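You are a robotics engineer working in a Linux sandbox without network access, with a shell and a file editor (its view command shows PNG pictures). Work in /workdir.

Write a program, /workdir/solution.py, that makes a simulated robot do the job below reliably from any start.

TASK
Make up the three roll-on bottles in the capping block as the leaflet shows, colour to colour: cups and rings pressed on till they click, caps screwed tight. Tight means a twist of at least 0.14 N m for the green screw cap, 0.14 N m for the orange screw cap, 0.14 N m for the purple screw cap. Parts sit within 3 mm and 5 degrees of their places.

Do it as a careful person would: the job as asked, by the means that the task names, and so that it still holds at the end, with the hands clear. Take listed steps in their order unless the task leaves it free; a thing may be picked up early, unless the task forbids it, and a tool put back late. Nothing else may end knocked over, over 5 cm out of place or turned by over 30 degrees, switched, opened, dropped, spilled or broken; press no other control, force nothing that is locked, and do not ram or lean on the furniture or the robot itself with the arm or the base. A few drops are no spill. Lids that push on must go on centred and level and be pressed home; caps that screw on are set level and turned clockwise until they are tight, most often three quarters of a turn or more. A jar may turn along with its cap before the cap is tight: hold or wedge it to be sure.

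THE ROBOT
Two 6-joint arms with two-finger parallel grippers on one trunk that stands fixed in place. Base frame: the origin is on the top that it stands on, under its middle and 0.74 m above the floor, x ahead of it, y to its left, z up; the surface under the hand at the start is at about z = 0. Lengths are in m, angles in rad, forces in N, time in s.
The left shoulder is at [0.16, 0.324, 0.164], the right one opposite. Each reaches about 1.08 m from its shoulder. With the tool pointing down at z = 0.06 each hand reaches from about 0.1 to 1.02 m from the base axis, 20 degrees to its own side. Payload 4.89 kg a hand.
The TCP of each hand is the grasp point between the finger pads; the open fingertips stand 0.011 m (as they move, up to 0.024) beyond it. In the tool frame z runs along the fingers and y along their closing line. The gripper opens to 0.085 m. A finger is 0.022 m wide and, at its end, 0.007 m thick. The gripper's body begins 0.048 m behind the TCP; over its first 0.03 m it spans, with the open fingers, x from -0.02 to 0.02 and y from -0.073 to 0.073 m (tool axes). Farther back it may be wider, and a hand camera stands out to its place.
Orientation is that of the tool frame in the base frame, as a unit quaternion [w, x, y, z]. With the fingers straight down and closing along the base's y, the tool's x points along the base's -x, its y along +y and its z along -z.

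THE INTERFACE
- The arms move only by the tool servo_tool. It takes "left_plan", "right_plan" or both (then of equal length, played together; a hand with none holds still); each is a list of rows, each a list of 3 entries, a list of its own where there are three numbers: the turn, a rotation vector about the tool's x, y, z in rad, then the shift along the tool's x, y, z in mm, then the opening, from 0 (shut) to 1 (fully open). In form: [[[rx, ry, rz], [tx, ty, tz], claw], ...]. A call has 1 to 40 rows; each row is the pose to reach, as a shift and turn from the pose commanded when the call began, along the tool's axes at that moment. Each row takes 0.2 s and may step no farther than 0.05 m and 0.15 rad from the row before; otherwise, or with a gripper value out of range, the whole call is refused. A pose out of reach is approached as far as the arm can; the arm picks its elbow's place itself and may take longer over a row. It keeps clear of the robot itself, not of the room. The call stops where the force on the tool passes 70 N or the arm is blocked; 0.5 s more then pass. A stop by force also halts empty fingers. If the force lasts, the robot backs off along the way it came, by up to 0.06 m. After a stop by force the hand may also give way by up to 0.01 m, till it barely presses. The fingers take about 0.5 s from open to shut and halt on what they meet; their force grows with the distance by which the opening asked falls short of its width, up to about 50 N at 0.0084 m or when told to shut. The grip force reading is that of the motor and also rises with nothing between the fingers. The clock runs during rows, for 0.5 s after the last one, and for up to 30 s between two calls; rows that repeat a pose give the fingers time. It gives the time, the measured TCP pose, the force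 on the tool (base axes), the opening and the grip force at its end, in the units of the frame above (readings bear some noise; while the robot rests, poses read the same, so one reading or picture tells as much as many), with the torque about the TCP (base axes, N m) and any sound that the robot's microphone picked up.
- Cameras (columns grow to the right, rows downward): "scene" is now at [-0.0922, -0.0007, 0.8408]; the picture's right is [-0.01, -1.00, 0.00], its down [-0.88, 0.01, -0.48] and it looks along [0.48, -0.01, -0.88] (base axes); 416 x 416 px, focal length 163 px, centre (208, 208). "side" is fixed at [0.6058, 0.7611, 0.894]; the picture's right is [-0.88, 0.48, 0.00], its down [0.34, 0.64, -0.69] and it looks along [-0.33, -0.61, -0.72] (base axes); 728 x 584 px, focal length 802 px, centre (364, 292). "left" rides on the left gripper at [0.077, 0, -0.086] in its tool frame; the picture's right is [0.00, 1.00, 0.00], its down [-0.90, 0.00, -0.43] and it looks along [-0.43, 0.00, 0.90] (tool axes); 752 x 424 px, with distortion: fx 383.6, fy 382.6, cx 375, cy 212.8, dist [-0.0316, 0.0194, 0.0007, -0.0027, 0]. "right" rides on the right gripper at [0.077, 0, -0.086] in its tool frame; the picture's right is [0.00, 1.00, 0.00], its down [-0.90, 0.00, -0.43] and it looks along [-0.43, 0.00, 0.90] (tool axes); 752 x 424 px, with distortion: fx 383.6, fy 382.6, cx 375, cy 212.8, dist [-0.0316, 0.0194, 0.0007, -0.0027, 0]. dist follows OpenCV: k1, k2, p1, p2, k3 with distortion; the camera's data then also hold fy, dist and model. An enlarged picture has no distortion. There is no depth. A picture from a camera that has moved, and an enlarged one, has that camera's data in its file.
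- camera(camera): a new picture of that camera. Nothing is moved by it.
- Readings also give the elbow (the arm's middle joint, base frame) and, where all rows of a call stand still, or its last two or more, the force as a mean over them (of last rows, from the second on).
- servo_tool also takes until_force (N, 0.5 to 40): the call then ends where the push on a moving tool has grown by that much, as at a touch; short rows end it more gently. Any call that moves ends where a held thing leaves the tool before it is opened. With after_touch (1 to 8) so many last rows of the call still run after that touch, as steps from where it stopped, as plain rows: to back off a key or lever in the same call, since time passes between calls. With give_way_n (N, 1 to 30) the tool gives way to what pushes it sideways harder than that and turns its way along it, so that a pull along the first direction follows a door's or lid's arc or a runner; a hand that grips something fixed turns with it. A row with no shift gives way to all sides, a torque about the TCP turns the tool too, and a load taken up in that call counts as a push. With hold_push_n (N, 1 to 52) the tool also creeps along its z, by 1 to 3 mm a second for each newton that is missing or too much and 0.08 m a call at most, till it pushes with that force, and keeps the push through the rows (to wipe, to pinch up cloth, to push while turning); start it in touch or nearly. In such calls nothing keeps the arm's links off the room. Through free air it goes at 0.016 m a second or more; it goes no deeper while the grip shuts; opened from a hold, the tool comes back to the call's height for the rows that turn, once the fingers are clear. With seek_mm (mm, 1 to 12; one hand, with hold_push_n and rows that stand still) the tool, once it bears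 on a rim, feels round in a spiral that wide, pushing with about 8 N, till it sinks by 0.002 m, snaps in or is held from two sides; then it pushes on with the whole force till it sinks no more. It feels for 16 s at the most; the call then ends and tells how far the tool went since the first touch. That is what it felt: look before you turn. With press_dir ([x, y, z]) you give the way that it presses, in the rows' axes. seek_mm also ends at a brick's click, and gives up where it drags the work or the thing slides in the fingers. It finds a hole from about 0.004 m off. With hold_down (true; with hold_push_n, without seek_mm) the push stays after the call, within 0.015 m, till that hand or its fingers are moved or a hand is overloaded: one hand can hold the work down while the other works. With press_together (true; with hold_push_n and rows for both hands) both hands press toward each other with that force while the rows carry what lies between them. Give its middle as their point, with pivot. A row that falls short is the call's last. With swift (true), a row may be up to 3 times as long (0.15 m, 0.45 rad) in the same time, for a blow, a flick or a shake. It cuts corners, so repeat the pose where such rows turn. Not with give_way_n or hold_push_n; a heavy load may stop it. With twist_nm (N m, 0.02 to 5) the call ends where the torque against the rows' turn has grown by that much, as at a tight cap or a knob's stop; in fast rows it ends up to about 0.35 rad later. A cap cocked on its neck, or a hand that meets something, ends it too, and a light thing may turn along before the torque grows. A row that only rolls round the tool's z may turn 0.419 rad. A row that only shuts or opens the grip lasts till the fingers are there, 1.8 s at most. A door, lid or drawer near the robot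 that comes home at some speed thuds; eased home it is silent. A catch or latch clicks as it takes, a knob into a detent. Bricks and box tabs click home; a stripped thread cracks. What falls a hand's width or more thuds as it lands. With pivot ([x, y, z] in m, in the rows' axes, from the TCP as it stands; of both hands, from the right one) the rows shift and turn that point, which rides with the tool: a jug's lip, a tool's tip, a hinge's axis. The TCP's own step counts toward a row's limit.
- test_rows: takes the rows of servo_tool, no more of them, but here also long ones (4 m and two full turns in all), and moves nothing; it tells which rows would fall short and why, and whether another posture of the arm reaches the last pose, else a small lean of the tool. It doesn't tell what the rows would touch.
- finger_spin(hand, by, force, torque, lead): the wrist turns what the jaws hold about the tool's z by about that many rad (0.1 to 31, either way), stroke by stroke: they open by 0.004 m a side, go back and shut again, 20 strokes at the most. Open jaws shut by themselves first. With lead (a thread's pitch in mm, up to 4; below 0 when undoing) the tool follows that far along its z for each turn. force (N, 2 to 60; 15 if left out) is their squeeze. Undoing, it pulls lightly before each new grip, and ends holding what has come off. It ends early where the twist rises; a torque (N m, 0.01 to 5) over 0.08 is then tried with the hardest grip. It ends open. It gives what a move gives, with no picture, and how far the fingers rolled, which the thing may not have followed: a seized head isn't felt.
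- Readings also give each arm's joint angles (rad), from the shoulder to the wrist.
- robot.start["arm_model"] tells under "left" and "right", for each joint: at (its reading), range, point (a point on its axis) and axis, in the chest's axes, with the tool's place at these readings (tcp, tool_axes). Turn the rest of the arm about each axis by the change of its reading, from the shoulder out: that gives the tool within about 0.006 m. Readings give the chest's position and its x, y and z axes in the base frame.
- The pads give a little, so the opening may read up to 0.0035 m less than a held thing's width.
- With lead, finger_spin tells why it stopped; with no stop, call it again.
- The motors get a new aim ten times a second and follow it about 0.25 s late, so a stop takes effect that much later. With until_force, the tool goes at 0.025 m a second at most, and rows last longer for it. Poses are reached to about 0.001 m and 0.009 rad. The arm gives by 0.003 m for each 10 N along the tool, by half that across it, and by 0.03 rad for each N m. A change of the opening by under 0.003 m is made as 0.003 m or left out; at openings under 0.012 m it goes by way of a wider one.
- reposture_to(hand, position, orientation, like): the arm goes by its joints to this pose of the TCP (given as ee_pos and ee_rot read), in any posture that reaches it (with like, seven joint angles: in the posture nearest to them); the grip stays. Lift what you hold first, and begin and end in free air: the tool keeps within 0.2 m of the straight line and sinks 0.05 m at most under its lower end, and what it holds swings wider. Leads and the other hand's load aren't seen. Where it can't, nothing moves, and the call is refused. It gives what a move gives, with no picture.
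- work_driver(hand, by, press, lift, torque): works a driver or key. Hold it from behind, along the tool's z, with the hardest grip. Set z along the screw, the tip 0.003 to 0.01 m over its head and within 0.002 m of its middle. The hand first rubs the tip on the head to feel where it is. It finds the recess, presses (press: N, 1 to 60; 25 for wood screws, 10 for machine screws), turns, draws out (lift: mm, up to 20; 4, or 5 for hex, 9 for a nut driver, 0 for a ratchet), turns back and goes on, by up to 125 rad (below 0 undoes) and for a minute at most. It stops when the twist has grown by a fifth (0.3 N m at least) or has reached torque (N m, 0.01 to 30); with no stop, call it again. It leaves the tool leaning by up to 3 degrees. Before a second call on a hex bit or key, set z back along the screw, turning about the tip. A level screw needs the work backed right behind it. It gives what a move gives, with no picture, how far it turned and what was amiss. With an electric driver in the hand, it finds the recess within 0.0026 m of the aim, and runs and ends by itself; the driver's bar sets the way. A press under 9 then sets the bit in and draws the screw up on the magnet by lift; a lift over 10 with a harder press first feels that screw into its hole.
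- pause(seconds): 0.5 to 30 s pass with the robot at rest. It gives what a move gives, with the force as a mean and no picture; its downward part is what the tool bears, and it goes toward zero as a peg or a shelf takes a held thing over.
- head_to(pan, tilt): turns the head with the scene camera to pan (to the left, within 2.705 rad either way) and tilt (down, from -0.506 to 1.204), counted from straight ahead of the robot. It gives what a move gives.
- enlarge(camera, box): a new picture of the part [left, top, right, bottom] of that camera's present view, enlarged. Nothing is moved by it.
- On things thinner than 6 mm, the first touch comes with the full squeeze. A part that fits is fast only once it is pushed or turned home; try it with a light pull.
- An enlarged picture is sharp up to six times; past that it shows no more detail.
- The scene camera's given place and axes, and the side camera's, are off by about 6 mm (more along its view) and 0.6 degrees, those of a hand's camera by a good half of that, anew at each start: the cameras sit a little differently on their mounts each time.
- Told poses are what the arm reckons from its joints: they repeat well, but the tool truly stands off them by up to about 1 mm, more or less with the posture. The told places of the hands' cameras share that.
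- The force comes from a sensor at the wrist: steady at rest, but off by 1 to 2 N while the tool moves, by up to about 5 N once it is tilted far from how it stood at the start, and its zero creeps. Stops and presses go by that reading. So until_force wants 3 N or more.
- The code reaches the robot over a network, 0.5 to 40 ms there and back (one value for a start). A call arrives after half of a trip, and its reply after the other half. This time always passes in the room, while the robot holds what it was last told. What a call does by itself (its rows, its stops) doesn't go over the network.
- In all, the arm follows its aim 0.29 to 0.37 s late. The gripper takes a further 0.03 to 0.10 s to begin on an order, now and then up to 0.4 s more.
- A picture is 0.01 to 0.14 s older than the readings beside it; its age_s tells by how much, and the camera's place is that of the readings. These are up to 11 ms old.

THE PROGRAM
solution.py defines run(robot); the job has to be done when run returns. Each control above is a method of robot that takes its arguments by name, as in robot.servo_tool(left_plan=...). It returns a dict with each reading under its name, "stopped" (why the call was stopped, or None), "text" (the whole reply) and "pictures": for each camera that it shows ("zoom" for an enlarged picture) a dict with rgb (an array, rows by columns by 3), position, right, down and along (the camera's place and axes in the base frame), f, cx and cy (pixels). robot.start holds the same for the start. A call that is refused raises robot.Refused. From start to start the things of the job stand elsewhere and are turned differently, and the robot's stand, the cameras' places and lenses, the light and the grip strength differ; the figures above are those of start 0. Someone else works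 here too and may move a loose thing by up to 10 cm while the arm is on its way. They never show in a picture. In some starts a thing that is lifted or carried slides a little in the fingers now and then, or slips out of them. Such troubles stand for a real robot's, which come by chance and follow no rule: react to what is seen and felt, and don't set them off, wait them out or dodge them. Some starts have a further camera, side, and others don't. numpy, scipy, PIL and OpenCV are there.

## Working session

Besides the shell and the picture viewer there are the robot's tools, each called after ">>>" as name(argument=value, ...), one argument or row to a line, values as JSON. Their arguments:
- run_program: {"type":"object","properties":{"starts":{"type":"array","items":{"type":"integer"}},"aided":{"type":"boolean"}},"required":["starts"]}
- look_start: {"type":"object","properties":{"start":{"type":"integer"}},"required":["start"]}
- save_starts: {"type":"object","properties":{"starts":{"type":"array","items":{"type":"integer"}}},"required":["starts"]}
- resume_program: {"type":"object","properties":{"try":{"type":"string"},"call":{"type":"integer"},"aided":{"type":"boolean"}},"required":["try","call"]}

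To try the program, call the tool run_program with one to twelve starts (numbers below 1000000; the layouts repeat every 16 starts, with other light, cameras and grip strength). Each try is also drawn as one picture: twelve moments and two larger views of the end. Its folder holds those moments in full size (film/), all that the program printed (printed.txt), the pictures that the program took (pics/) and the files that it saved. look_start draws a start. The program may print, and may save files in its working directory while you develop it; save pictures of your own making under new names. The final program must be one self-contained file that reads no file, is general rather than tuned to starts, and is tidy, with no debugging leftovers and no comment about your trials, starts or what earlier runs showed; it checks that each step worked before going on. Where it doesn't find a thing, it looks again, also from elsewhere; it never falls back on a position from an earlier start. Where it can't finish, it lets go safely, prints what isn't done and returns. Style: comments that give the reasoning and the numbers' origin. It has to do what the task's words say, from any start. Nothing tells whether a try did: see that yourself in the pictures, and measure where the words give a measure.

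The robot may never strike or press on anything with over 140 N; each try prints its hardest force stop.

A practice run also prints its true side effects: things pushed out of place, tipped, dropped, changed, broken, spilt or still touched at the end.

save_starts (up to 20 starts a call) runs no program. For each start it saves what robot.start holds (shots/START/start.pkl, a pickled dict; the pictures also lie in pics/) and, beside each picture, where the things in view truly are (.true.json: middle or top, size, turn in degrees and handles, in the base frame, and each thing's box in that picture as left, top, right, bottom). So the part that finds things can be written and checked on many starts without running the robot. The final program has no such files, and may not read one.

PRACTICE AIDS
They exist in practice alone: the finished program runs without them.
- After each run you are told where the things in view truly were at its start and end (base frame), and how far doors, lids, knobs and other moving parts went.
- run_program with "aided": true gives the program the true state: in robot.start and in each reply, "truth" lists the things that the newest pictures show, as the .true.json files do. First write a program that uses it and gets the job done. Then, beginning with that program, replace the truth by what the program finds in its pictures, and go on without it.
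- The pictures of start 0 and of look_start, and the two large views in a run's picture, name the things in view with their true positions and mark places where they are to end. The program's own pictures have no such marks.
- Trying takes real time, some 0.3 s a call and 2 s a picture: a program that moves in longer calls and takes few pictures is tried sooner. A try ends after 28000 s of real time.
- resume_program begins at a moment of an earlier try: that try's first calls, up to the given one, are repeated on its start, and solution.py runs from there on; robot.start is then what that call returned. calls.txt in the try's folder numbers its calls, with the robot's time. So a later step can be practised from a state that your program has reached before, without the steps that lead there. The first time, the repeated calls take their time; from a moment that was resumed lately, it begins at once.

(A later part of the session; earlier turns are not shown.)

```bash
cd /workdir && cat dev/p3_job.py | head -420
```

```text
# ---------------------------------------------------------------- what is where

# For each kind of part, in the leaflet's order (in mm):
#   width  where it is gripped;  tip  the fingertips' height over its foot there;
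#   seat   the height of its foot over the bottle's when it is home;
#   proud  how much higher it rests before it is pressed or screwed home;
#   rim    the height of what it can come down on if it is off centre;
#   sunk   it is well in once its foot is lower than this;
#   press  the opening at which both fingertips bear on its top, if it has to click.
Kind = namedtuple("Kind", "width tip seat proud rim sunk press")
KINDS = {name: Kind(*np.array(row) * MM) for name, row in {
    "bottle": (44.8, 46, 0, 0, 22, 5, 0),
    "cup": (28.5, 5.5, 71, 1, 80, 77, 16),
    "ball": (20, 4, 81, 0, 91, 90, 0),
    "ring": (29.2, 1.2, 86, 1, 95, 88.7, 18.5),
    "cap": (35.9, 14, 66, 6, 92, 76, 0)}.items()}


def pillars(solids):
    """Upright cylinders (x, y, radius, top) that enclose the solids."""
    result = []
    for shape, pose in solids:
        if shape is BLOCK:
            grid = product(*(np.linspace(-half + 0.014, half - 0.014, 2 + int(half / 0.015)) for half in BLOCK.HALF))
            result += [(*pose.out(np.array([x, y, 0]))[:2], 0.02, BLOCK.height) for x, y in grid]
        else:
            corners, middle = pose.out(shape.corners), pose.out(UP * shape.height / 2)[:2]
            radii, heights = np.linalg.norm(corners[:, :2] - middle, axis=1), corners[:, 2]
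            shoulder = np.interp(0.85, (0, 1), (heights.min(), heights.max()))
            result += [(*middle, radii.max(), shoulder), (*middle, radii[heights > shoulder].max(), heights.max())]
    return np.reshape(result, (-1, 4))


def lacking(points, posts, margin):
    """How much higher the points would have to be to clear the pillars by the margin."""
    near = np.linalg.norm(points[:, None, :2] - posts[:, :2], axis=2) < posts[:, 2] + margin
    return np.max(posts[:, 3] + margin - points[:, 2:], where=near, initial=-1.0)


class Bench:
    """What is known of the block, the parts that are fitted in it and the loose ones."""

    def __init__(self):
        self.block, self.slots, self.loose = None, {}, []
        self.fitted = {colour: {} for colour in COLOURS}    # kind: the height of its foot over the bottle's
        self.seats = {}             # each bottle's pose in the block's frame
        self.centre = None          # where the block stood at first: the mats lie on both sides of it
        self.room = None            # after the first survey: how far ahead and to the right the bench is free

    def pocket(self, colour):
        return self.block @ standing(0, self.slots[colour] * BLOCK.PITCH, BLOCK.FLOOR)

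    def bottle(self, colour):
        return self.block @ self.seats[colour] if self.fitted[colour] else self.pocket(colour)

    def stack(self, colour):
        return [Thing(kind, "white" if kind == "ball" else colour, self.bottle(colour).along(height))
                for kind, height in self.fitted[colour].items()]

    def seat(self, kind, colour):
        if kind == "bottle":
            self.seats[colour] = self.block.inverse() @ self.pocket(colour)
        self.fitted[colour][kind] = KINDS[kind].seat + KINDS[kind].proud

    def things(self):
        return self.loose + [thing for colour in COLOURS for thing in self.stack(colour)]

    def solids(self, thing=None, colour=None):
        """All solids but that loose thing and that colour's stack."""
        things = [other for other in self.loose if other is not thing]
        things += [other for each in COLOURS if each != colour for other in self.stack(each)]
        return [other.solid for other in things] + ([(BLOCK, self.block)] if self.block else [])

    def forget(self, thing):
        self.loose = [other for other in self.loose if other is not thing]

    def matching(self, kind, colour):
        """The loose part of that kind for that bottle, or None; of balls, the one nearest to the block."""
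        things = [thing for thing in self.loose if thing.kind == kind and thing.colour in (colour, "white")]
        return min(things, key=lambda thing: flat(thing.middle - self.block.p), default=None)

    def missing(self, kind, colour):
        if kind == "ball":
            return sum(thing.kind == "ball" for thing in self.things()) < len(COLOURS)
        return kind not in self.fitted[colour] and not self.matching(kind, colour)

    def recognise(self, view, colour, kinds):
        """The parts that would account for the patches of a colour that the known things don't."""
        outlines = [thing.corners for thing in self.things() if thing.colour == colour]
        outlines.append(self.block.out(BLOCK.label(self.slots[colour]) + rectangle(0.011, 0.032)[0]))
        known = np.zeros(view.rgb.shape[:2], np.uint8)
        for points in outlines:
            if view.within(view.project(points)).any():
                cv2.fillConvexPoly(known, cv2.convexHull(np.round(view.project(points)).astype(np.int32)), 1)
        known = cv2.dilate(known, np.ones((7, 7), np.uint8))
        if not self.room:       # at first all parts stand on their mats
            return [identify(view, blob, kinds, [0], [MAT], self.solids()) for blob in blobs(view, colour, known)]
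        things = []
        for blob in blobs(view, colour, known, bridge=3):   # its label all but cuts a lying bottle in two
            places = np.array([view.on_level(blob.centre, z) for z in (BLOCK.height, 0.1)])
            by_block = (np.abs(self.block.into(places)[:, :2]) < BLOCK.HALF + 0.01).all(1).any()
            levels = (MAT / 2, 0.02, BLOCK.height) if by_block else (MAT / 2,)
            if places[0, 0] < self.room[0] + 0.04:          # colours beyond the room are the leaflet's pictures
                things.append(identify(view, blob, kinds, range(0, 181, 30), levels, self.solids()))
        return things

    def take_in(self, view, enlarge):
        """Forgets the loose parts that a wide picture shows to be gone, and adds those that are missing.

        A part that has gone missing may lie anyhow, which takes a close look to tell.
        """
        for thing in self.loose:
            seen, right = view.cover(*thing.solid, thing.colour, self.solids(thing))
            if seen > 0.5 and right < 0.5:
                self.forget(thing)
        found = []
        for colour in COLOURS:
            wanted = [kind for kind in KINDS if kind != "ball" and self.missing(kind, colour)]
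            for thing in self.recognise(view, colour, wanted) if wanted else ():
                if thing.score > (0.15 if self.room else 0.33):
                    found.append(thing._replace(sure=False) if self.room else thing.resting(view, MAT))
        for level in (MAT, BLOCK.height)[:2 if self.room else 1] if self.missing("ball", "white") else ():
            for ball in spot_balls(view, self.solids(), level):
                # Off the dark mats a ball's outline is too faint to be sure of at this size.
                if self.room and 0.4 < ball.score < 0.9:
                    ball = try_ball(enlarge([ball]), ball.pose, self.solids())
                found += [ball] * int(ball.score > 0.8)
        for thing in sorted(found, key=lambda thing: -thing.score):
            twice = thing.kind == "ball" and any(np.linalg.norm(thing.middle - other.middle) < 0.018
                                                 for other in self.things())
            if self.missing(thing.kind, thing.colour) and not twice:
                self.loose.append(thing)

    def follow_block(self, view):
        """The block is loose too: if its labels show that it has been moved, the bottles in it have gone along."""
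        block = block_from(spot_labels(view), self.slots)
        if block and np.linalg.norm(block.out(BLOCK.label(1)) - self.block.out(BLOCK.label(1))) > 4 * MM:
            self.block = block


# ---------------------------------------------------------------- the job

HOVER = 0.06        # backed off by this, the camera sees the goal past the fingers and past what they hold
GAP = 16 * MM       # the fingers open by this much more than a part's width
SQUEEZE = 3 * MM    # asking for this much less than the width grips with about 19 N, which dents nothing
TIGHT = 0.21        # N m: half as much again as the 0.14 asked for, to allow for the thread's and the sensor's share
TUMBLE = 55 * DEG   # the lean for turning a part over: after a quarter turn back the camera still clears the bench


def width_of(thing, R):
    """A bottle that lies on its narrow side has to be gripped by its broad faces."""
    across = thing.kind == "bottle" and abs(thing.pose.R[:, 0] @ R[:, 1]) > 0.7
    return KINDS[thing.kind].width * (Shape.FLATTEN if across else 1)


def grasp(thing, R):
    """The tool's pose, with axes R, for gripping a part.  The pads' ends are 22 mm wide.

    Their corner nearest to the part's far end stays `tip` short of that end.  If the part stands and the tool leans,
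    that corner is 4 mm past the part's axis, so the pads hold as much of its height as they can.  If it has fallen,
    the other corner is 11.5 mm past its axis, which is clear of the bench for the thinnest part.
    """
    axis, end = thing.pose.R[:, 2], thing.pose.p
    if axis @ R[:, 2] > 0.2:
        axis, end = -axis, thing.pose.out(UP * SHAPES[thing.kind].height)
    sine, cosine = abs(axis @ R[:, 0]), abs(axis @ R[:, 2])
    past = 11.5 - 11 * cosine if thing.fallen else 7 * cosine * min(sine / 0.3, 1)
    onward = np.cross(axis, R[:, 1]) * np.sign(axis @ R[:, 0]) * min(sine / 0.1, 1)
    tips = end + axis * (KINDS[thing.kind].tip + 11 * MM * sine) + past * MM * onward
    return Pose(tips, R).along(-tip_depth(width_of(thing, R)))


class Job:
    def __init__(self, robot):
        self.rig, self.bench = Rig(robot), Bench()
        self.left, self.right = Arm(self.rig, "left"), Arm(self.rig, "right")
        self.arm = self.right       # the arm at work
        self.held = None            # the part in its hand, with its pose in the tool's frame
        self.chosen = None          # the tool pose last chosen for gripping or setting down
        self.blocked = []           # those that the hand didn't get to
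        self.clicks = 0             # how many clicks had been heard before the present part

    # ---- getting about

    def travel(self, arm, *goals):
        """Goes through the goals 15 mm clear of everything: high if the hand is empty, else low, lest the part fall far."""
        posts, path = pillars(self.bench.solids()), [arm.aim, *arm.through(goals, 0.03)]
        loaded, heights = self.held and arm is self.arm, []
        cruise = 0.0 if loaded else min(max(arm.aim.p[2], goals[-1].p[2]), 0.3)
        for pose in path:
            points = arm.bulk(pose, arm.claw)
            if loaded:
                points = np.vstack([points, pose.out(self.held.corners[::8])])
            rise = max(0.0, lacking(points, posts, 15 * MM), MAT + 15 * MM - points[:, 2].min())
            heights.append(max(pose.p[2] + rise, cruise))
        heights = maximum_filter1d(heights, 3)
        heights = np.minimum(np.maximum.accumulate(heights), np.maximum.accumulate(heights[::-1])[::-1])
        arm.go(*(pose.shifted((height - pose.p[2]) * UP) for pose, height in zip(path, heights)), goals[-1])

    def lane(self, arm, goal):
        """Poses that take a bottle low along the block to beside its pocket: should it fall, it lands upright."""
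        block, middle = self.bench.block, self.held._replace(pose=arm.aim @ self.held.pose).middle
        x, y, _ = block.into(middle)
        if abs(x) < BLOCK.HALF[0] and abs(y) < BLOCK.HALF[1]:
            return []
        # With 37 mm from the block's side to the bottle's middle, it clears the block by more than 15 mm.
        ahead, (_, end, _) = np.copysign(BLOCK.HALF[0] + 0.037, x), block.into(goal.p)
        level = arm.aim.p[2] - block.p[2]
        return [Pose(block.out(np.array([ahead, along, level])), goal.R) for along in (np.clip(y, -0.17, 0.17), end)]

    def crowding(self, arm, tool, opening, posts):
        """What a tool pose costs for being near to other things, and for leaving the room.

        The room is what the parts show to be free: a wall stands a little to the right of them, and the leaflet
        leans back from just behind them.
        """
        points = arm.bulk(tool, opening)
        cost = sum(cost for margin, cost in ((2, 20), (6, 2), (12, 0.3)) if lacking(points, posts, margin * MM) > 0)
        x, y, z = np.vstack([points, points - HOVER * tool.R[:, 2]]).T
        beyond = max(0.0, (x - 0.6 * z).max() - self.bench.room[0], -y.min() - self.bench.room[1])
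        return cost + 300 * beyond if beyond < 0.03 and abs(arm.roll(tool)) < arm.ROLL else np.inf

    def cheapest(self, arm, choices):
        """Of choices (cost, tool poses), the first pose of the cheapest one that the arm can go through."""
        def price(choice):
            return choice[0] + 3 * sum(max(0.0, 1 - distance(choice[1][0], tool) / 0.08) for tool in self.blocked)

        refused = []
        for cost, tools in sorted(choices, key=price):
            # What the arm can reach depends on where its wrist is.
            wrists = np.array([tool.along(-arm.WRIST).p for tool in tools])
            if cost < np.inf and len(refused) < 60 and all(np.abs(wrists - other).max() > 0.015 for other in refused):
                if arm.reaches(*(pose for tool in tools for pose in (tool.along(-HOVER), tool))):
                    self.chosen = tools[0]
                    return self.chosen
                refused.append(wrists)
        raise Trouble("it is out of reach")

    def lookout(self, arm, ahead, aside):
        """A pose from which the camera looks steeply down on a field of about 0.3 by 0.6 m."""
        return Pose(self.bench.centre + [ahead, arm.sign * aside, 0.29], posture(0, 15 * DEG))

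    def take_turn(self, arm):
        """Gets the other arm out of the way: high over its own mat, but short of the wall on the right."""
        self.arm, other = arm, self.left if arm is self.right else self.right
        rest = self.lookout(other, -0.03, 0.33 if other is self.left else 0.26).shifted(0.2 * UP)
        if np.linalg.norm(other.aim.p - rest.p) > 0.02:
            self.travel(other, rest.shifted(-0.2 * UP), rest)

    # ---- finding things

    def find_block(self, arm):
        """Looks along the bench ahead till all three labels show; gives that view."""
        for x, y in product((0.3, 0.4, 0.22), (0.0, -0.12, 0.12)):
            self.travel(arm, Pose(np.array([x, y, 0.25]), DOWN))
            view = arm.look()
            arm.white = white_of(view.rgb)
            view = arm.view(view.picture)
            labels = spot_labels(view)
            if len(labels) == len(COLOURS):
                slots = dict(zip(sorted(labels, key=lambda colour: labels[colour][1]), (-1, 0, 1)))
                block = block_from(labels, slots)
                if block:
                    self.bench.block, self.bench.slots = block, slots
                    return view
        raise Trouble("the block isn't to be seen")

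    def calibrate(self, arm):
        """The camera sits up to 7 mm off its told place; views of the empty block from all round tell how."""
        for _ in range(3):
            views = [self.find_block(arm)]
            for aside, height, heading in ((0, 0.14, 1.3), (0.07, 0.115, 0), (-0.07, 0.115, 0), (0, 0.14, -1.3)):
                arm.go(self.bench.block @ Pose(np.array([0, aside, height]), posture(heading)))
                views.append(arm.look())
            mount, block, agree = calibrate(views, self.bench.block, self.bench.slots, [])
            if agree > 0.6:
                arm.mount, self.bench.block = mount, block
                return
        raise Trouble(f"the {arm.side} camera can't be set up on the block")

    def search(self, done):
        """Looks over the bench from one place after another till `done()`, first with the arm that was at work."""
        arms = self.arm, self.left if self.arm is self.right else self.right
        for (ahead, aside), arm in product(((0, 0.25), (0.08, 0.22), (-0.08, 0.02), (-0.07, 0.24), (0.06, 0.02)), arms):
            if done():
                return
            if aside < 0.24:
                self.take_turn(arm)
            self.travel(arm, self.lookout(arm, ahead, aside))
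            view = arm.look()
            self.bench.follow_block(view)
            self.bench.take_in(view, arm.look_at)

    def prepare(self):
        bench = self.bench
        self.calibrate(self.right)
        bench.centre = bench.block.p
        self.take_turn(self.left)
        self.calibrate(self.left)
        self.search(lambda: not any(bench.missing(*part) for part in product(KINDS, COLOURS)))
        places = np.array([thing.middle for thing in bench.loose] + [bench.centre + [0.08, -0.3, 0]])
        bench.room = places[:, 0].max() + 0.04, 0.05 - places[:, 1].min()

    def examine(self, arm, thing):
        """A close look from above at a part that may have fallen over, to see how it lies."""
        bench, kind, colour, mark = self.bench, thing.kind, thing.colour, Thing("ball", "white", standing(*thing.middle))
        bench.forget(thing)
        arm.claw = OPEN
        self.travel(arm, grasp(mark, self.choose_grasp(arm, mark)).along(-HOVER - 0.01))
        bench.take_in(arm.look(), arm.look_at)
        thing = bench.matching(kind, colour)
        if thing and flat(thing.middle - mark.middle) < 0.03:
            bench.forget(thing)
            found = bench.recognise(arm.look_at([thing], spare=0.02), colour, [kind])
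            thing = max(found, key=lambda thing: thing.score, default=None)
            if not thing or thing.score < 0.3:
                raise Trouble("how it lies can't be made out")
            bench.loose.append(thing)

    def measure(self, arm, thing, sideways):
        """A loose part's pose from a close look; forgets the part if it isn't there."""
        tilt = 3 * (thing.pose.tilt() % np.pi > DEG)
        doubt = slack(sideways, sideways, 0.3, tilt, tilt, 4 * (thing.facing is not None))
        self.bench.forget(thing)
        view, others = arm.look_at([thing]), self.bench.solids()
        pose, agree = find(view, [thing.solid], doubt + slack(z=2.0), others)
        thing = thing._replace(pose=pose)
        # It rests on the bench, a mat, the block or, if it is a ball, the collar that it came on.
        levels = np.array([0, MAT, BLOCK.height] + [MAT + 4.5 * MM] * (thing.kind == "ball"))
        misses = np.abs(levels - thing.corners[:, 2].min())
        if misses.min() < 4 * MM:
            pose, agree = fit(view, [thing.resting(view, levels[misses.argmin()]).solid], doubt, others)
            thing = thing._replace(pose=pose)
        if agree < 0.4 or view.cover(*thing.solid, thing.colour, others)[1] < 0.75:
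            raise Trouble("it isn't where it was")
        self.bench.loose.append(thing)
        return thing

    # ---- picking up and setting down

    def choose_grasp(self, arm, thing):
        """The plainest turn of the tool that is in reach and keeps clear; if it can, one to turn a fallen part over."""
        if thing.facing is None:
            headings = np.arange(-11, 12) * 15 * DEG
        else:
            headings = wrapped(thing.facing + np.array([0, np.pi]))
        ways = [(0.2 * abs(heading) + 3 * lean, posture(heading, lean))
                for heading, lean in product(headings, np.arange(0, 46, 5) * DEG)]
        if thing.fallen:
            lying = thing.pose.tilt() < 155 * DEG
            ways += [(0.2 * abs(heading) - 2, posture(heading, TUMBLE)) for heading in headings[:1 if lying else None]]
        posts, tools = pillars(self.bench.solids(thing)), [grasp(thing, R) for _, R in ways]
        posts = posts[np.linalg.norm(posts[:, :2] - thing.middle[:2], axis=1) < 0.35]
        return self.cheapest(arm, [(cost + self.crowding(arm, tool, width_of(thing, R) + GAP, posts), [tool])
                                   for (cost, R), tool in zip(ways, tools)]).R

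    def take(self, arm, thing):
        """Grips a loose part and lifts it a little.  It is seen anew on the way and between the open fingers."""
        R = self.choose_grasp(arm, thing)
        width = width_of(thing, R)
        arm.claw = width + GAP
        self.travel(arm, grasp(thing, R).along(-HOVER))
        self.bench.take_in(arm.look(), arm.look_at)
        if not any(other is thing for other in self.bench.loose):
            raise Trouble("it has been moved")
        thing = self.measure(arm, thing, 2.5)
        if thing.facing is not None:
            R = yaw(wrapped(2 * (thing.facing - heading_of(arm.aim))) / 2) @ R
        tool = grasp(thing, R)
        arm.go(tool.along(-0.045))
        arm.reach(tool)
        thing = self.measure(arm, thing, 1.2)
        if np.linalg.norm(grasp(thing, R).p - arm.pose.p) > 1.5 * MM:
            arm.reach(grasp(thing, R))
        arm.grip(width - SQUEEZE)
        self.bench.forget(thing)
        # The pads set the part square to the closing line, and midway between them.
        pose = arm.pose.inverse() @ thing.pose
        pose = Pose(pose.p, turn(np.cross(pose.R[:, 2], unit(pose.R[:, 2] * [1, 0, 1]))) @ pose.R)
        self.held = thing._replace(pose=Pose(pose.p * [1, 0, 1], pose.R), sure=not thing.fallen)
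        self.check_grip(arm)
        arm.go(arm.aim.shifted(0.02 * UP), step=7 * MM)

    def holding(self, arm):
        return self.held is not None and arm.read("opening") > arm.claw + 0.5 * SQUEEZE

    def check_grip(self, arm):
        if not self.holding(arm):
            raise Trouble("it isn't in the fingers")

    def set_down(self, arm, lean):
        """Sets the held part on the bare bench in front of the block; if it will lie, so that it can be turned over.

        A leaning hand has most room midway between the arms, with its wrist ahead and a little toward the other arm.
        """
        posts, choices = pillars(self.bench.solids()), []
        opening = arm.claw + SQUEEZE + GAP
        for ahead, aside, heading in product((-0.135, -0.17), (-0.07, -0.035, 0, 0.035, 0.07), range(-180, 180, 15)):
            tool, spot = Pose(np.zeros(3), posture(heading * DEG, lean)), self.bench.centre + [ahead, aside, 0]
            part = self.held._replace(pose=tool @ self.held.pose)
            shift = spot - [*part.middle[:2], part.corners[:, 2].min()]
            tools, part = [tool.shifted(shift)], part._replace(pose=part.pose.shifted(shift))
            if part.fallen:
                tools.append(grasp(part, posture(heading * DEG if part.facing is None else part.facing, TUMBLE)))
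            cost = 10 * (abs(spot[1]) - ahead) + abs(wrapped(heading_of(tools[-1]) + arm.sign * 30 * DEG))
            cost += 20 * (lacking(part.corners, posts, 0.02) > 0)
            choices.append((cost + sum(self.crowding(arm, tool, opening, posts) for tool in tools), tools))
        self.travel(arm, self.cheapest(arm, choices).shifted(0.025 * UP))
        self.check_grip(arm)
        self.release(arm, 0.04)

    def release(self, arm, depth):
        """Lowers the held part till it rests on something, and lets go of it."""
        arm.feel(arm.aim.shifted(-depth * UP), 5)
        if self.holding(arm):
            self.bench.loose.append(self.held._replace(pose=arm.pose @ self.held.pose, sure=self.held.kind == "ball"))
        self.held = None
        arm.grip(arm.claw + SQUEEZE + GAP)
```

```bash
cd /workdir && sed -n 420,700p dev/p3_job.py
```

```text
        arm.grip(arm.claw + SQUEEZE + GAP)
        arm.go(arm.aim.along(-0.05), step=0.01)

    def pick(self, kind, colour):
        """Finds the part and takes it upright.  A fallen one is first stood up, by a quarter turn at a time."""
        for _ in range(12):
            self.search(lambda: self.bench.matching(kind, colour))
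            thing = self.bench.matching(kind, colour)
            if not thing:
                raise Lost("it isn't to be seen")
            aside = thing.middle[1] - self.bench.centre[1]
            arm = self.arm if abs(aside) < 0.1 else self.left if aside > 0 else self.right
            self.take_turn(arm)
            if not thing.sure:
                self.examine(arm, thing)
                continue
            self.take(arm, thing)
            if not thing.fallen:
                return
            lean = lean_in(arm.aim)
            self.set_down(arm, lean - min(thing.pose.tilt(), np.pi / 2) if lean > TUMBLE - 3 * DEG else lean)
        raise Trouble("it can't be stood up")

    # ---- putting in place

    def seating(self, colour, height):
        """The tool's pose at which the held part's foot is that high over the bottle's, on its axis."""
        # A round part goes on at any turn and a bottle at two: take the one that has the camera on the robot's side.
        by = -heading_of(self.held.pose.inverse())
        by = np.pi * round(by / np.pi) if self.held.kind == "bottle" else by - self.bench.bottle(colour).heading()
        return self.bench.bottle(colour) @ standing(0, 0, height, by) @ self.held.pose.inverse()

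    def see_stack(self, view, colour, others):
        """Corrects the pose of a bottle with all that is on it, or that of the block if the pocket is empty."""
        bench = self.bench
        others = bench.solids(colour=colour) + others
        if bench.fitted[colour]:
            solids = [thing.solid for thing in bench.stack(colour)]
            pose, agree = find(view, solids, slack(1.5, 1.5, 0.2, 0, 0, 3), others)
            if agree > 0.3:
                bench.seats[colour] = bench.block.inverse() @ pose
        else:
            pose, agree = find(view, [(BLOCK, bench.block)], slack(1.5, 1.5, 0.2, about_z=1), others)
            if agree > 0.3:
                bench.block = pose
        return agree > 0.3

    def see_held(self, arm, view):
        """Corrects the held part's pose: between flat pads it can slide along them and swing about the closing line."""
        tool, swing = arm.pose, self.held.kind != "ball"
        solids, others = [(SHAPES[self.held.kind], tool @ self.held.pose)], self.bench.solids()
        near = find(view, solids, slack(1, 0.4, 1, 0.5, 3 * swing, 1), others, tool.R)
        far = find(view, solids, slack(4, 0.3, 4, 0.5, 8 * swing, 1), others, tool.R)
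        pose, agree = far if far.agree > near.agree + 0.05 else near
        if agree < 0.35:
            raise Trouble("it doesn't sit in the fingers as it should")
        self.held = self.held._replace(pose=tool.inverse() @ pose)

    def set_in(self, arm, colour):
        """Brings the held part over its place, sees both in one picture, and lowers it in by feel."""
        bench, name = self.bench, self.held.kind
        kind = KINDS[name]
        hover = self.seating(colour, kind.rim).along(-HOVER + 0.01)
        self.travel(arm, *(self.lane(arm, hover) if name == "bottle" else []), hover)
        self.check_grip(arm)
        part = self.held._replace(pose=arm.pose @ self.held.pose)
        view = arm.look_at([part, *bench.stack(colour)]) if bench.fitted[colour] else arm.look()
        self.see_held(arm, view)
        if not self.see_stack(view, colour, [(SHAPES[name], arm.pose @ self.held.pose)]):
            raise Trouble("the bottle's place doesn't look as it should")
        arm.go(self.seating(colour, kind.rim + 0.015), step=0.015)
        arm.feel(self.seating(colour, kind.seat - 4 * MM), 5)

        def height():
            return bench.bottle(colour).into(arm.pose.out(self.held.pose.p))[2]

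        self.check_grip(arm)
        if height() > kind.sunk:
            arm.play([arm.aim] * 2, hold_push_n=8, seek_mm=3, press_dir=(-UP @ arm.aim.R).tolist())
        if height() > kind.sunk:
            raise Trouble("it doesn't go in")
        self.held = None
        bench.seat(name, colour)
        arm.grip(kind.width + 0.01)
        arm.go(arm.aim.shifted(0.03 * UP), step=0.01)

    def over(self, colour, height, opening, heading=0.0):
        """The upright tool's pose at which its fingertips are that high over the bottle's foot, on its axis."""
        return Pose(self.bench.bottle(colour).along(height + tip_depth(opening)).p, posture(heading))

    def inspect(self, arm, colour):
        """A close look at a bottle.  Gives how far its top part stands above its seat; None if it isn't on properly."""
        bench = self.bench
        top = bench.stack(colour)[-1]
        self.travel(arm, self.over(colour, KINDS[top.kind].seat + SHAPES[top.kind].height + 0.03, arm.claw))
        view = arm.look_at(bench.stack(colour))
        if not self.see_stack(view, colour, []):
            return None
        *below, top = bench.stack(colour)
        others, tilt = bench.solids(colour=colour) + [thing.solid for thing in below], 2 * (top.kind != "ball")
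        pose, agree = find(view, [top.solid], slack(0.25, 0.25, 2, tilt, tilt), others)
        if agree < 0.4 or pose.tilt() > 6 * DEG or view.cover(top.solid[0], pose, top.colour, others)[1] < 0.7:
            return None
        return bench.bottle(colour).into(pose.p)[2] - KINDS[top.kind].seat

    def in_place(self, arm, kind, colour):
        """Whether the part sits on its bottle."""
        self.bench.seat(kind, colour)
        if self.inspect(arm, colour) is None:
            del self.bench.fitted[colour][kind]
        return kind in self.bench.fitted[colour]

    def press(self, arm, name, colour):
        """Presses a cup or ring home with both fingertips, till it clicks."""
        kind = KINDS[name]
        top = kind.seat + SHAPES[name].height
        if self.rig.clicks == self.clicks:
            arm.claw = kind.press
            arm.go(self.over(colour, top + 0.01, kind.press), step=0.01)
            arm.feel(self.over(colour, top - 0.02, kind.press), 36)
            if self.rig.clicks == self.clicks:
                arm.play([arm.aim] * 20, hold_push_n=50)
            # As the fingertips leave the part, the call may end as if a held thing had left them.
            if not arm.move(self.over(colour, top + 0.03, kind.press), step=0.01):
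                arm.go(self.over(colour, top + 0.03, kind.press), step=0.01)
        if self.rig.clicks == self.clicks:
            raise Trouble("it doesn't click")
        self.bench.fitted[colour][name] = kind.seat

    def take_cap(self, arm, colour, heading):
        """Grips the cap on its bottle; gives the torque that read before."""
        kind = KINDS["cap"]
        arm.claw = kind.width + 0.012
        tool = self.over(colour, self.bench.fitted[colour]["cap"] + 0.02, kind.width, heading)
        arm.go(tool.shifted(max(0.0, arm.aim.p[2] - tool.p[2]) * UP), tool)
        zero = arm.read("ft_torque")[2]
        arm.grip(kind.width - SQUEEZE)
        return zero

    def stroke(self, arm, colour):
        """One clockwise stroke of the wrist on the cap; tells whether it came tight."""
        zero = self.take_cap(arm, colour, arm.bearing(arm.aim) + arm.ROLL)
        start, tight = arm.pose.p[2], False
        # The light push starts the thread and follows it down; the stroke leaves 0.9 rad for the steps after it.
        rolls = np.arange(0.24, 2 * arm.ROLL - 0.8, 0.24)
        if not arm.play([arm.aim @ standing(0, 0, 0, roll) for roll in rolls], hold_push_n=4, twist_nm=0.14):
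            # That stop takes the twist off, so it is read in small steps that end with the twist still on.
            for _ in range(12):
                arm.go(arm.aim @ standing(0, 0, 0, 0.07))
                tight = arm.read("ft_torque")[2] - zero >= TIGHT
                if tight:
                    break
        fitted = self.bench.fitted[colour]
        fitted["cap"] = max(fitted["cap"] + arm.pose.p[2] - start, KINDS["cap"].seat)
        arm.grip(KINDS["cap"].width + 0.012)
        return tight

    def screw(self, arm, colour):
        if not any(self.stroke(arm, colour) for _ in range(6)):
            raise Trouble("it doesn't come tight")
        for _ in range(4):
            proud = self.inspect(arm, colour)
            if proud is None or proud > 2 * MM:
                raise Trouble("it jams before it is down")
            # The bottle has turned along as far as its pocket lets it: turn it back by the cap, which takes no twist.
            off = self.bench.seats[colour].heading()
            if abs(off) < 2 * DEG:
                return
            self.take_cap(arm, colour, 0.0)
            arm.go(arm.aim @ standing(0, 0, 0, off))
            arm.grip(KINDS["cap"].width + 0.012)
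            self.bench.seats[colour] @= standing(0, 0, 0, -off)
        raise Trouble("the bottle doesn't stand square")

    # ---- the steps and their mishaps

    def fell_in_place(self, kind, colour):
        """After a trouble: whether the part is on its bottle after all, unless it has been seen elsewhere."""
        thing = self.bench.matching(kind, colour)
        if thing and kind != "ball":
            if flat(thing.middle - self.bench.pocket(colour).p) > 0.05:
                return False
            self.bench.forget(thing)
        return self.in_place(self.arm, kind, colour)

    def fit_part(self, kind, colour, again):
        threaded = self.bench.fitted[colour].get("cap", np.inf) < KINDS["cap"].seat + 5 * MM
        if not threaded and not (again and not self.held and self.fell_in_place(kind, colour)):
            if not self.held:
                self.pick(kind, colour)
            self.set_in(self.arm, colour)
            if not self.in_place(self.arm, kind, colour):
                raise Trouble("it doesn't sit as it should")
        if KINDS[kind].press:
            self.press(self.arm, kind, colour)
        elif kind == "cap":
            self.screw(self.arm, colour)

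    def regroup(self, keep):
        """After a trouble: backs off and looks what lies under the hand.  `keep` a held part, or set it down."""
        arm = self.arm
        if not self.holding(arm):
            if self.held:
                self.rig.call("pause", seconds=2)   # what has fallen comes to rest
            self.held = None
            arm.grip(max(arm.claw, arm.read("opening") + 0.01))
        arm.move(arm.aim.shifted(np.clip(0.25 - arm.aim.p[2], 0, 0.05) * UP))
        view = arm.look()
        self.bench.follow_block(view)
        if not self.held:
            self.bench.take_in(view, arm.look_at)
        elif not (keep and self.held.sure):
            self.set_down(arm, lean_in(arm.aim))

    def step(self, kind, colour):
        """Fits one part, with up to seven tries.  A part that twice doesn't go in is set down and gripped anew."""
        self.clicks, self.blocked = self.rig.clicks, []
        for attempt in range(7):
            try:
                if attempt:
                    self.regroup(keep=attempt % 2)
                self.fit_part(kind, colour, again=attempt > 0)
                return True
            except Trouble as trouble:
                print(f"{colour} {kind}: {trouble}")
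                if isinstance(trouble, Lost):
                    break
                if isinstance(trouble, Blocked) and self.chosen:
                    self.blocked.append(self.chosen)
        self.let_go()
        return False

    def let_go(self):
        try:
            self.regroup(keep=False)
        except Trouble:
            if self.held:
                self.release(self.arm, self.arm.aim.p[2])

    def in_order(self, kind, colours):
        """Bottles from the near end of their row, so that none passes over another; the rest from the far pocket."""
        bench = self.bench
        if kind == "bottle":
            far = {thing.colour: flat(thing.middle - bench.block.p) for thing in bench.loose if thing.kind == kind}
            return sorted(colours, key=lambda colour: far.get(colour, np.inf))
        return sorted(colours, key=bench.slots.get, reverse=kind in ("ring", "cap"))

    def do(self, left_to_do):
        """Takes the leaflet's steps in turn, each for all bottles that have got that far."""
        self.prepare()
        for kind in KINDS:
            for colour in self.in_order(kind, [colour for colour in COLOURS if left_to_do[colour][0] == kind]):
                if self.step(kind, colour):
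                    left_to_do[colour].remove(kind)

    def stand_clear(self):
        for arm in (self.left, self.right):
            arm.move(arm.aim.shifted(max(0.0, 0.3 - arm.aim.p[2]) * UP))


def run(robot):
    job, left_to_do = Job(robot), {colour: list(KINDS) for colour in COLOURS}
    for action in (lambda: job.do(left_to_do), job.stand_clear):
        try:
            action()
        except Trouble as trouble:
            print("Stopped:", trouble)
    for colour, kinds in left_to_do.items():
        print(f"{colour}: " + ("not done: " + ", ".join(kinds) if kinds else "done"))
```

```bash
cd /workdir && cat dev/p2_arm.py; cat dev/p8_drop.py; cat dev/p9_debug.py; cat dev/build.sh
```

```text
# ---------------------------------------------------------------- the arms

OPEN = 0.085                        # the gripper's full opening


class Trouble(Exception):
    """A step didn't go as it should: the job looks again and tries anew."""


class Blocked(Trouble):
    """The hand can't get to a pose, so the next try has to be made in another way."""


class Lost(Trouble):
    """A part isn't to be found anywhere, so trying anew is of no use."""


class Rig:
    """The robot, its latest readings and the clicks that it has heard."""

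    def __init__(self, robot):
        self.robot, self.reading, self.clicks = robot, robot.start, 0

    def call(self, control, **arguments):
        try:
            reply = getattr(self.robot, control)(**arguments)
        except self.robot.Refused as refusal:
            raise Trouble(f"{control} was refused: {refusal}") from refusal
        if "left_ee_pos" in reply:
            self.reading = reply
        self.clicks += "snap" in str(reply.get("heard"))
        return reply


def posture(heading, lean=0.0):
    """Tool axes with a level closing line.  At heading 0 the camera is on the robot's side; a lean raises it."""
    return yaw(heading) @ pitch(lean) @ DOWN


def heading_of(tool):
    return float(np.arctan2(-tool.R[0, 1], tool.R[1, 1]))


def lean_in(tool):
    return float(np.arctan2(tool.R[2, 0], -tool.R[2, 2]))


def distance(first, second):
    """How far two tool poses differ; a radian counts as 0.1 m."""
    return np.linalg.norm(first.p - second.p) + 0.1 * np.linalg.norm(rotvec(first.R.T @ second.R))


@lru_cache
def hull(opening):
    """Points all over the fingers, their links, the gripper's body, the flange and the camera, in the tool's frame."""
    half, tip = opening / 2, tip_depth(opening)
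    boxes = [((-0.011, 0.011), (half, half + 0.008), (tip - 0.012, tip)),
             ((-0.011, 0.011), (half, half + 0.016), (tip - 0.043, tip - 0.012)),
             ((-0.02, 0.02), (half, half + 0.03), (-0.048, tip - 0.043)),
             ((-0.02, 0.02), (0, 0.073), (-0.078, -0.048)),
             ((-0.04, 0.04), (0, 0.05), (-0.29, -0.078)),
             ((0.04, 0.1), (0, 0.025), (-0.115, -0.072))]
    points = np.vstack([list(product(*(np.linspace(a, b, 2 + int((b - a) / 0.018)) for a, b in box))) for box in boxes])
    return np.vstack([points, points * [1, -1, 1]])


class Arm:
    """One arm with its gripper and its camera."""
    # From the arm model: TCP to wrist, wrist to the joint at the forearm's end, and its offset from the arm's plane.
    WRIST, LINK, OFFSET = 0.242, 0.1, 0.133
    ROLL = 2.85                     # of the last joint's 3.05 rad either way, this much is used

    def __init__(self, rig, side):
        self.rig, self.side = rig, side
        self.sign = 1 if side == "left" else -1
        start = rig.robot.start
        self.base = start["chest position"] + np.array(start["arm_model"][side]["point"][0]) @ start["chest axes"]
        self.mount, self.white = np.zeros(6), np.ones(3)
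        self.claw = min(self.read("opening"), OPEN)
        # Rows count from the commanded pose, which isn't told: `aim` is the reckoning of it.
        self.aim, self.free_moves = self.pose, 1
        self.lens = None

    def read(self, name):
        return self.rig.reading[f"{self.side}_{name}"]

    @property
    def pose(self):
        axes = Rotation.from_quat(np.roll(self.read("ee_rot"), -1)).as_matrix()
        return Pose(np.array(self.read("ee_pos"), float), axes)

    def bearing(self, tool):
        """The direction of the arm's plane at a tool pose; an upright tool at that heading is in mid roll."""
        wrist = tool.along(-self.WRIST).p - self.base
        return np.arctan2(wrist[1], wrist[0]) + self.sign * np.arcsin(min(1.0, self.OFFSET / flat(wrist)))

    def link(self, tool):
        """The direction from the joint at the forearm's end to the wrist, and that joint's axis, to the left."""
        axis = yaw(self.bearing(tool))[:, 1]
        return unit(np.cross(tool.R[:, 2], axis)), axis

    def roll(self, tool):
        x, y, _ = self.link(tool)[0] @ tool.R
        return np.arctan2(-y, -x)

    def bulk(self, tool, opening):
        """Points all over the hand and the housing at the forearm's end, which is 0.09 m thick and 0.24 m long."""
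        link, axis = self.link(tool)
        joint = tool.along(-self.WRIST).p - self.LINK * link
        rim = 0.045 * np.array([link, -link, np.cross(link, axis), np.cross(axis, link)])
        housing = joint + rim + np.linspace(-0.053, 0.187, 9)[:, None, None] * self.sign * axis
        return np.vstack([tool.out(hull(opening)), housing.reshape(-1, 3)])

    def between(self, first, last, step, angle=0.14):
        """Poses along a straight line; the heading goes the way round that the wrist can roll."""
        a, b = (self.bearing(tool) + self.roll(tool) for tool in (first, last))
        a, b = a + wrapped(heading_of(first) - a), b + wrapped(heading_of(last) - b)
        level = yaw(-a) @ first.R
        swing = rotvec(level.T @ yaw(-b) @ last.R)
        count = 1 + int(max(np.linalg.norm(last.p - first.p) / step, (abs(b - a) + np.linalg.norm(swing)) / angle))
        return [Pose(first.p + u * (last.p - first.p), yaw(a + u * (b - a)) @ level @ turn(u * swing))
                for u in np.arange(1, count + 1) / count]

    def through(self, goals, *steps):
        return [pose for first, last in zip((self.aim, *goals), goals) for pose in self.between(first, last, *steps)]

    def rows(self, poses):
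        rows, last = [], np.zeros(3)
        for pose in poses:
            # Past half a turn, the rotation vector has to go on growing to tell which way round is meant.
            vector = rotvec(self.aim.R.T @ pose.R)
            last = min(vector, vector - 2 * np.pi * unit(vector), key=lambda each: np.linalg.norm(each - last))
            rows.append([last.tolist(), (self.aim.into(pose.p) / MM).tolist(), float(self.claw / OPEN)])
        return {self.side + "_plan": rows}

    def play(self, poses, **options):
        """Runs the poses as rows, and tells whether the hand got to the last one."""
        reply = self.rig.call("servo_tool", **self.rows(poses), **options)
        arrived = not reply["stopped"] and not any("out of reach" in key for key in reply)
        now, goal = self.pose, poses[-1]
        if not arrived or "hold_push_n" in options or np.linalg.norm(now.p - goal.p) > 2.5 * MM:
            self.aim, self.free_moves = now, 0
        else:
            # Each move ends up to a millimetre off by chance, so the reckoning follows the mean of several.
            self.free_moves += 1
            share = max(1 / self.free_moves, 0.25)
            self.aim = Pose(goal.p + share * (now.p - goal.p), goal.R @ turn(share * rotvec(goal.R.T @ now.R)))
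        return arrived

    def follow(self, poses, **options):
        return all(self.play(poses[k:k + 40], **options) for k in range(0, len(poses), 40))

    def move(self, *goals, step=0.035, **options):
        """Goes through the goals and comes to rest at the last, unless it is stopped."""
        start, poses = self.aim, self.through(goals, step) + [goals[-1]] * 2
        arrived = self.follow(poses, **options)
        if not arrived and not self.rig.reading["stopped"]:
            # It has run out of reach or come too near to the robot itself.  The one sure way out is the way it came.
            passed = poses[:np.argmin([distance(self.aim, pose) for pose in poses])]
            self.follow(self.through(passed[::-1] + [start], step))
        return arrived

    def go(self, *goals, **options):
        if not self.move(*goals, **options):
            why = self.rig.reading["stopped"]
            if "left the tool" in str(why):
                raise Trouble("it has slipped out of the fingers")
            raise Blocked(f"the {self.side} hand doesn't get there: {why or 'it is out of reach'}")

    def feel(self, goal, force):
        """Moves slowly toward the goal, and tells whether it met that force on the way."""
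        return not self.move(goal, step=2 * MM, until_force=force)

    def reach(self, goal):
        """Goes gently down round a part.  A touch in the last 3 mm is the fingertips on what it stands on."""
        if not self.move(goal, step=5 * MM, until_force=6):
            if np.linalg.norm(self.pose.p - goal.p) > 3 * MM:
                raise Blocked("the fingers meet something")
            self.go(self.aim.shifted(MM * UP))

    def grip(self, opening):
        self.claw = float(np.clip(opening, 0, OPEN))
        self.play([self.aim] * 3)

    def reaches(self, *goals):
        return "every row is in reach" in self.rig.call("test_rows", **self.rows(self.through(goals, 1.0, 1.5)))["text"]

    def view(self, picture):
        return View(picture, self.mount, self.white, (Fingers(self.read("opening")), self.pose))

    def look(self):
        view = self.view(self.rig.call("camera", camera=self.side)["pictures"][self.side])
        self.lens = view, self.pose
        return view

    def look_at(self, things, spare=8 * MM):
        """An enlarged picture of the things.  The last wide picture tells where in the camera's field they are."""
        wide, tool = self.lens
        points = tool.out(self.pose.into(np.vstack([thing.corners for thing in things])))
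        pixels, spare = wide.project(points), spare * wide.scale(points).max()
        low = np.clip(pixels.min(0) - spare, 0, wide.size - 80)
        high = np.clip(pixels.max(0) + spare, low + 80, wide.size)
        box = [int(value) for value in (*low, *high)]
        return self.view(self.rig.call("enlarge", camera=self.side, box=box)["pictures"]["zoom"])

# ================= development only: forced drops
_set_in = Job.set_in; DROPS = {}
def set_in(self, arm, colour):
    if not DROPS:
        rng = DROPS["rng"] = np.random.default_rng(int(abs(self.left.mount[0]) * 1e9) % 100000)
        DROPS["todo"] = {(k, c) for k, n in PLAN.items() for c in rng.permutation(COLOURS)[:n]}
    rng, kind = DROPS["rng"], self.held.kind
    if (kind, colour) not in DROPS["todo"]: return _set_in(self, arm, colour)
    DROPS["todo"].remove((kind, colour))
    goal = self.seating(colour, KINDS[kind].rim).along(-HOVER + 0.01)
    u = rng.uniform(0.1, 0.9); at = arm.aim.p + u * (goal.p - arm.aim.p); odd = rng.random() < 0.8 and kind != "ball"
    at[1] = np.clip(at[1], self.bench.centre[1] - 0.25, 0.3)
    R = posture(-arm.sign * rng.uniform(0.3, 1.4), rng.uniform(35, 55) * DEG) if odd else arm.aim.R
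    if kind == "bottle": at[0] = rng.uniform(0.36, 0.44); at[1] = self.bench.centre[1] + rng.uniform(-0.1, 0.24)
    tool = Pose(at, R); pts = np.vstack([arm.bulk(tool, arm.claw + 0.02), tool.out(self.held.corners[::8])])
    tool = tool.shifted(max(lacking(pts, pillars(self.bench.solids()), 0.02), MAT + 0.02 - pts[:, 2].min()) * UP)
    self.travel(arm, tool)
    log("FORCED DROP", kind, colour, f"u={u:.2f} odd={odd}", brief(tool))
    claw = arm.claw; arm.claw += 0.02; arm.play([arm.aim] * 4); arm.play([arm.aim.along(-0.02), arm.aim.along(-0.04)] + [arm.aim.along(-0.04)] * 2)
    arm.grip(claw)
    raise Trouble("forced drop")
Job.set_in = set_in
PLAN = dict(bottle=3, cup=1, ring=1, cap=1)


# ================= development only: logging
import builtins, pickle, time, traceback, os
LOG = open("log.txt", "w")
T0 = time.time()
def log(*a): builtins.print(*a, file=LOG, flush=True)
SAID = []
def print(*a):
    log("PRINT", *a); s = " ".join(map(str, a))[:70]
    if s not in SAID and "forced" not in s: builtins.print(s)
    SAID.append(s)
np.set_printoptions(suppress=True, precision=1, linewidth=200)
def brief(x):
    if isinstance(x, Thing): return f"<{x.colour} {x.kind} {brief(x.pose)} mid={x.middle/MM} tilt={x.pose.tilt()/DEG:.0f} s={x.score:.2f}{'' if x.sure else ' ?'}>"
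    if isinstance(x, Fit): return f"fit({brief(x.pose)} agree={x.agree:.2f})"
    if isinstance(x, Pose): return f"{x.p/MM} h={x.heading()/DEG:.1f} lean={lean_of(x.R[:,2]*np.sign(x.R[2,2]))[:2]/DEG}"
    if isinstance(x, Arm): return x.side
    if isinstance(x, View): return f"view{x.picture['n']}"
    if isinstance(x, Shape): return [k for k in SHAPES if SHAPES[k] is x][0]
    if isinstance(x, Block): return "block"
    if isinstance(x, (list, tuple)): return "[" + ", ".join(brief(y) for y in x[:5]) + "]"
    if isinstance(x, np.ndarray): return str(x / MM) if x.ndim == 1 else f"R(h={heading_of(Pose(0,x))/DEG:.0f},lean={np.arcsin(x[2,0])/DEG:.0f})"
    if isinstance(x, float): return f"{x:.4g}"
    return str(x)[:60]
DEPTH = [0]
def traced(f, name, nargs=9, enter=True):
    def g(*a, **k):
        args = ", ".join(brief(x) for x in [y for y in a if not isinstance(y, (Job, Bench))][:nargs])
        if enter: log("  " * DEPTH[0] + f"{name}({args})")
        DEPTH[0] += 1; t = time.time()
        try: r = f(*a, **k)
        finally: DEPTH[0] -= 1
        if r is not None: log("  " * DEPTH[0] + f"{name}{'' if enter else '('+args+')'} -> {brief(r)} [{time.time()-t:.1f}s]")
        return r
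    return g
_call = Rig.call; N = [0]; JOB = []
def call(self, control, **a):
    t = time.time(); r = _call(self, control, **a); N[0] += 1; pad = "  " * DEPTH[0] + f"#{N[0]} "
    if control in ("camera", "enlarge"):
        p = list(r["pictures"].values())[0]; p["n"] = N[0]; arm = getattr(JOB[0], a["camera"])
        d = dict(p); d["rgb"] = None
        d.update(side=arm.side, tool=tuple(arm.pose), opening=arm.read("opening"), mount=arm.mount, white=arm.white, truth=r.get("truth"))
        pickle.dump(d, open(f"v{N[0]:03d}.pkl", "wb")); cv2.imwrite(f"v{N[0]:03d}.png", p["rgb"][..., ::-1])
        log(pad + f"{control} {a['camera']}" + "".join(f"\n{pad}   truth {t['name']} {t['centre']} yaw {t['yaw']} tilt {t['tilt']} z {t['foot_top_z']}" for t in (r.get("truth") or []) if (control == "enlarge" or t["tilt"] > 3) and "leaflet" not in t["name"]))
    elif control == "test_rows":
        if "every row is in reach" not in r["text"]: log(pad + "test_rows " + r["text"][:100].replace("\n", " "))
    else:
        h = "left" if "left_plan" in a or a.get("hand") == "left" else "right"; arm = getattr(JOB[0], h)
        opts = {k: v for k, v in a.items() if "plan" not in k and k != "press_dir"}
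        ex = {k: r[k] for k in r if ("reach" in k or not k.startswith(("left", "right", "chest", "head"))) and k not in ("text", "pictures", "truth", "t") and r[k] is not None}
        q = arm.pose
        log(pad + f"{h[0]} t={r['t']:.0f}/{time.time()-T0:.0f} n={len(a.get(h+'_plan',[]))} {q.p/MM} h={heading_of(q)/DEG:.0f} l={np.arcsin(q.R[2,0])/DEG:.0f} j7={r[h+'_joint angles'][6]:.2f} F={r[h+'_ft_force']} Tz={r[h+'_ft_torque'][2]} op={r[h+'_opening']*1000:.1f} g={r[h+'_grasp_force']} {opts or ''} {str(ex)[:400] if ex else ''}")
    return r
Rig.call = call
_init = Job.__init__
def init(self, robot): JOB.append(self); _init(self, robot)
Job.__init__ = init
for n in dir(Job):
    if not n.startswith("_") and n not in ("travel", "lookout", "take_turn", "crowding", "cheapest", "seating", "over", "check_grip", "do", "holding", "step", "lane", "in_order") and callable(getattr(Job, n)):
        setattr(Job, n, traced(getattr(Job, n), n, 3))
_find, _identify, _take_in = find, identify, Bench.take_in
INNER = [0]
def find(view, solids, *a, **k):
    t = time.time(); r = _find(view, solids, *a, **k)
    if not INNER[0]:
        log("  " * DEPTH[0] + f"find {brief(view)} {[brief(s) for s, _ in solids]} -> {brief(r)} moved {(r.pose.p-solids[0][1].p)/MM} [{time.time()-t:.1f}s]")
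        pickle.dump(dict(n=view.picture["n"], solids=[(brief(s), tuple(r.pose @ solids[0][1].inverse() @ p)) for s, p in solids], prior=tuple(solids[0][1]),
                         others=[(brief(s), tuple(p)) for s, p in (a[1] if len(a) > 1 else [])], doubt=a[0], axes=a[2] if len(a) > 2 else np.eye(3), agree=r.agree), open("fits.pkl", "ab"))
    return r
def take_in(self, view, *a):
    before = list(self.loose); INNER[0] = 1; t = time.time()
    try: _take_in(self, view, *a)
    finally: INNER[0] = 0
    for x in before:
        if not any(x is y for y in self.loose): log("  " * DEPTH[0] + "GONE", brief(x))
    for x in self.loose:
        if not any(x is y for y in before): log("  " * DEPTH[0] + "NEW", brief(x))
    log("  " * DEPTH[0] + f"take_in {time.time()-t:.1f}s")
Bench.take_in = take_in
_recognise = Bench.recognise
def recognise(self, view, colour, kinds):
    was = INNER[0]; INNER[0] = 1; t = time.time()
    try: r = _recognise(self, view, colour, kinds)
    finally: INNER[0] = was
    if self.room: log("  " * DEPTH[0] + f"recognise {brief(view)} {colour} {kinds} -> {brief([x for x in r if x.score])} [{time.time()-t:.1f}s]")
    return r
Bench.recognise = recognise
calibrate = traced(calibrate, "calibrate", 0, False)
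_run = run
def run(robot):
    try: _run(robot)
    except Exception: log(traceback.format_exc()); raise
    log("END", time.time() - T0)
#!/bin/sh
# build.sh [final]
cd /workdir
if [ "$1" = final ]; then cat dev/p1_vision.py dev/p2_arm.py dev/p3_job.py > solution.py; else cat dev/p1_vision.py dev/p2_arm.py dev/p3_job.py dev/p9_debug.py > solution.py; fi
python -m py_compile solution.py && rm -rf __pycache__; python -m pyflakes solution.py 2>/dev/null | head; wc -l solution.py
```

```bash
cd /workdir && ls runs | tail -12; grep -n "left the tool\|FORCED\|PRINT" runs/023_start67/log.txt | cut -c1-220 | head -20
```

```text
021_start49
021_start51
021_start54
021_start58
021_start61
022_start0
023_start64
023_start65
023_start67
023_start70
023_start74
023_start77
109:  #38 l t=81/89 n=12 [432.9  75.7 119. ] h=-26 l=34 j7=0.02 F=[-1.1, -1.1, -1.6] Tz=-0.1 op=42.1 g=0.1  {'stopped': 'stopped in row 8 (left hand): the held thing left the tool; the commanded pose is now the measured 
110:PRINT orange bottle: it has slipped out of the fingers
464:FORCED DROP bottle green u=0.10 odd=False [363.8 199.3 117.1] h=-172.1 lean=[0.1 0. ]
468:PRINT green bottle: forced drop
826:FORCED DROP bottle purple u=0.79 odd=True [385.5 106.2 164.8] h=138.0 lean=[26.2 29.2]
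830:PRINT purple bottle: forced drop
1296:FORCED DROP cup orange u=0.62 odd=True [338.3 155.3 102.2] h=126.1 lean=[34.2 25. ]
1300:PRINT orange cup: forced drop
1373:PRINT orange cup: the fingers meet something
1415:PRINT orange cup: the fingers meet something
1456:PRINT orange cup: the fingers meet something
1497:PRINT orange cup: the fingers meet something
1539:PRINT orange cup: the fingers meet something
1580:PRINT orange cup: the fingers meet something
1601:PRINT green cup: it has been moved
2152:FORCED DROP ring purple u=0.49 odd=True [ 316.  -196.6  121.2] h=-127.9 lean=[-42.2  32.8]
2156:PRINT purple ring: forced drop
2756:FORCED DROP cap purple u=0.73 odd=True [ 350.4 -114.2  157.9] h=-135.6 lean=[-28.4  28.9]
2760:PRINT purple cap: forced drop
3093:PRINT green: done
```

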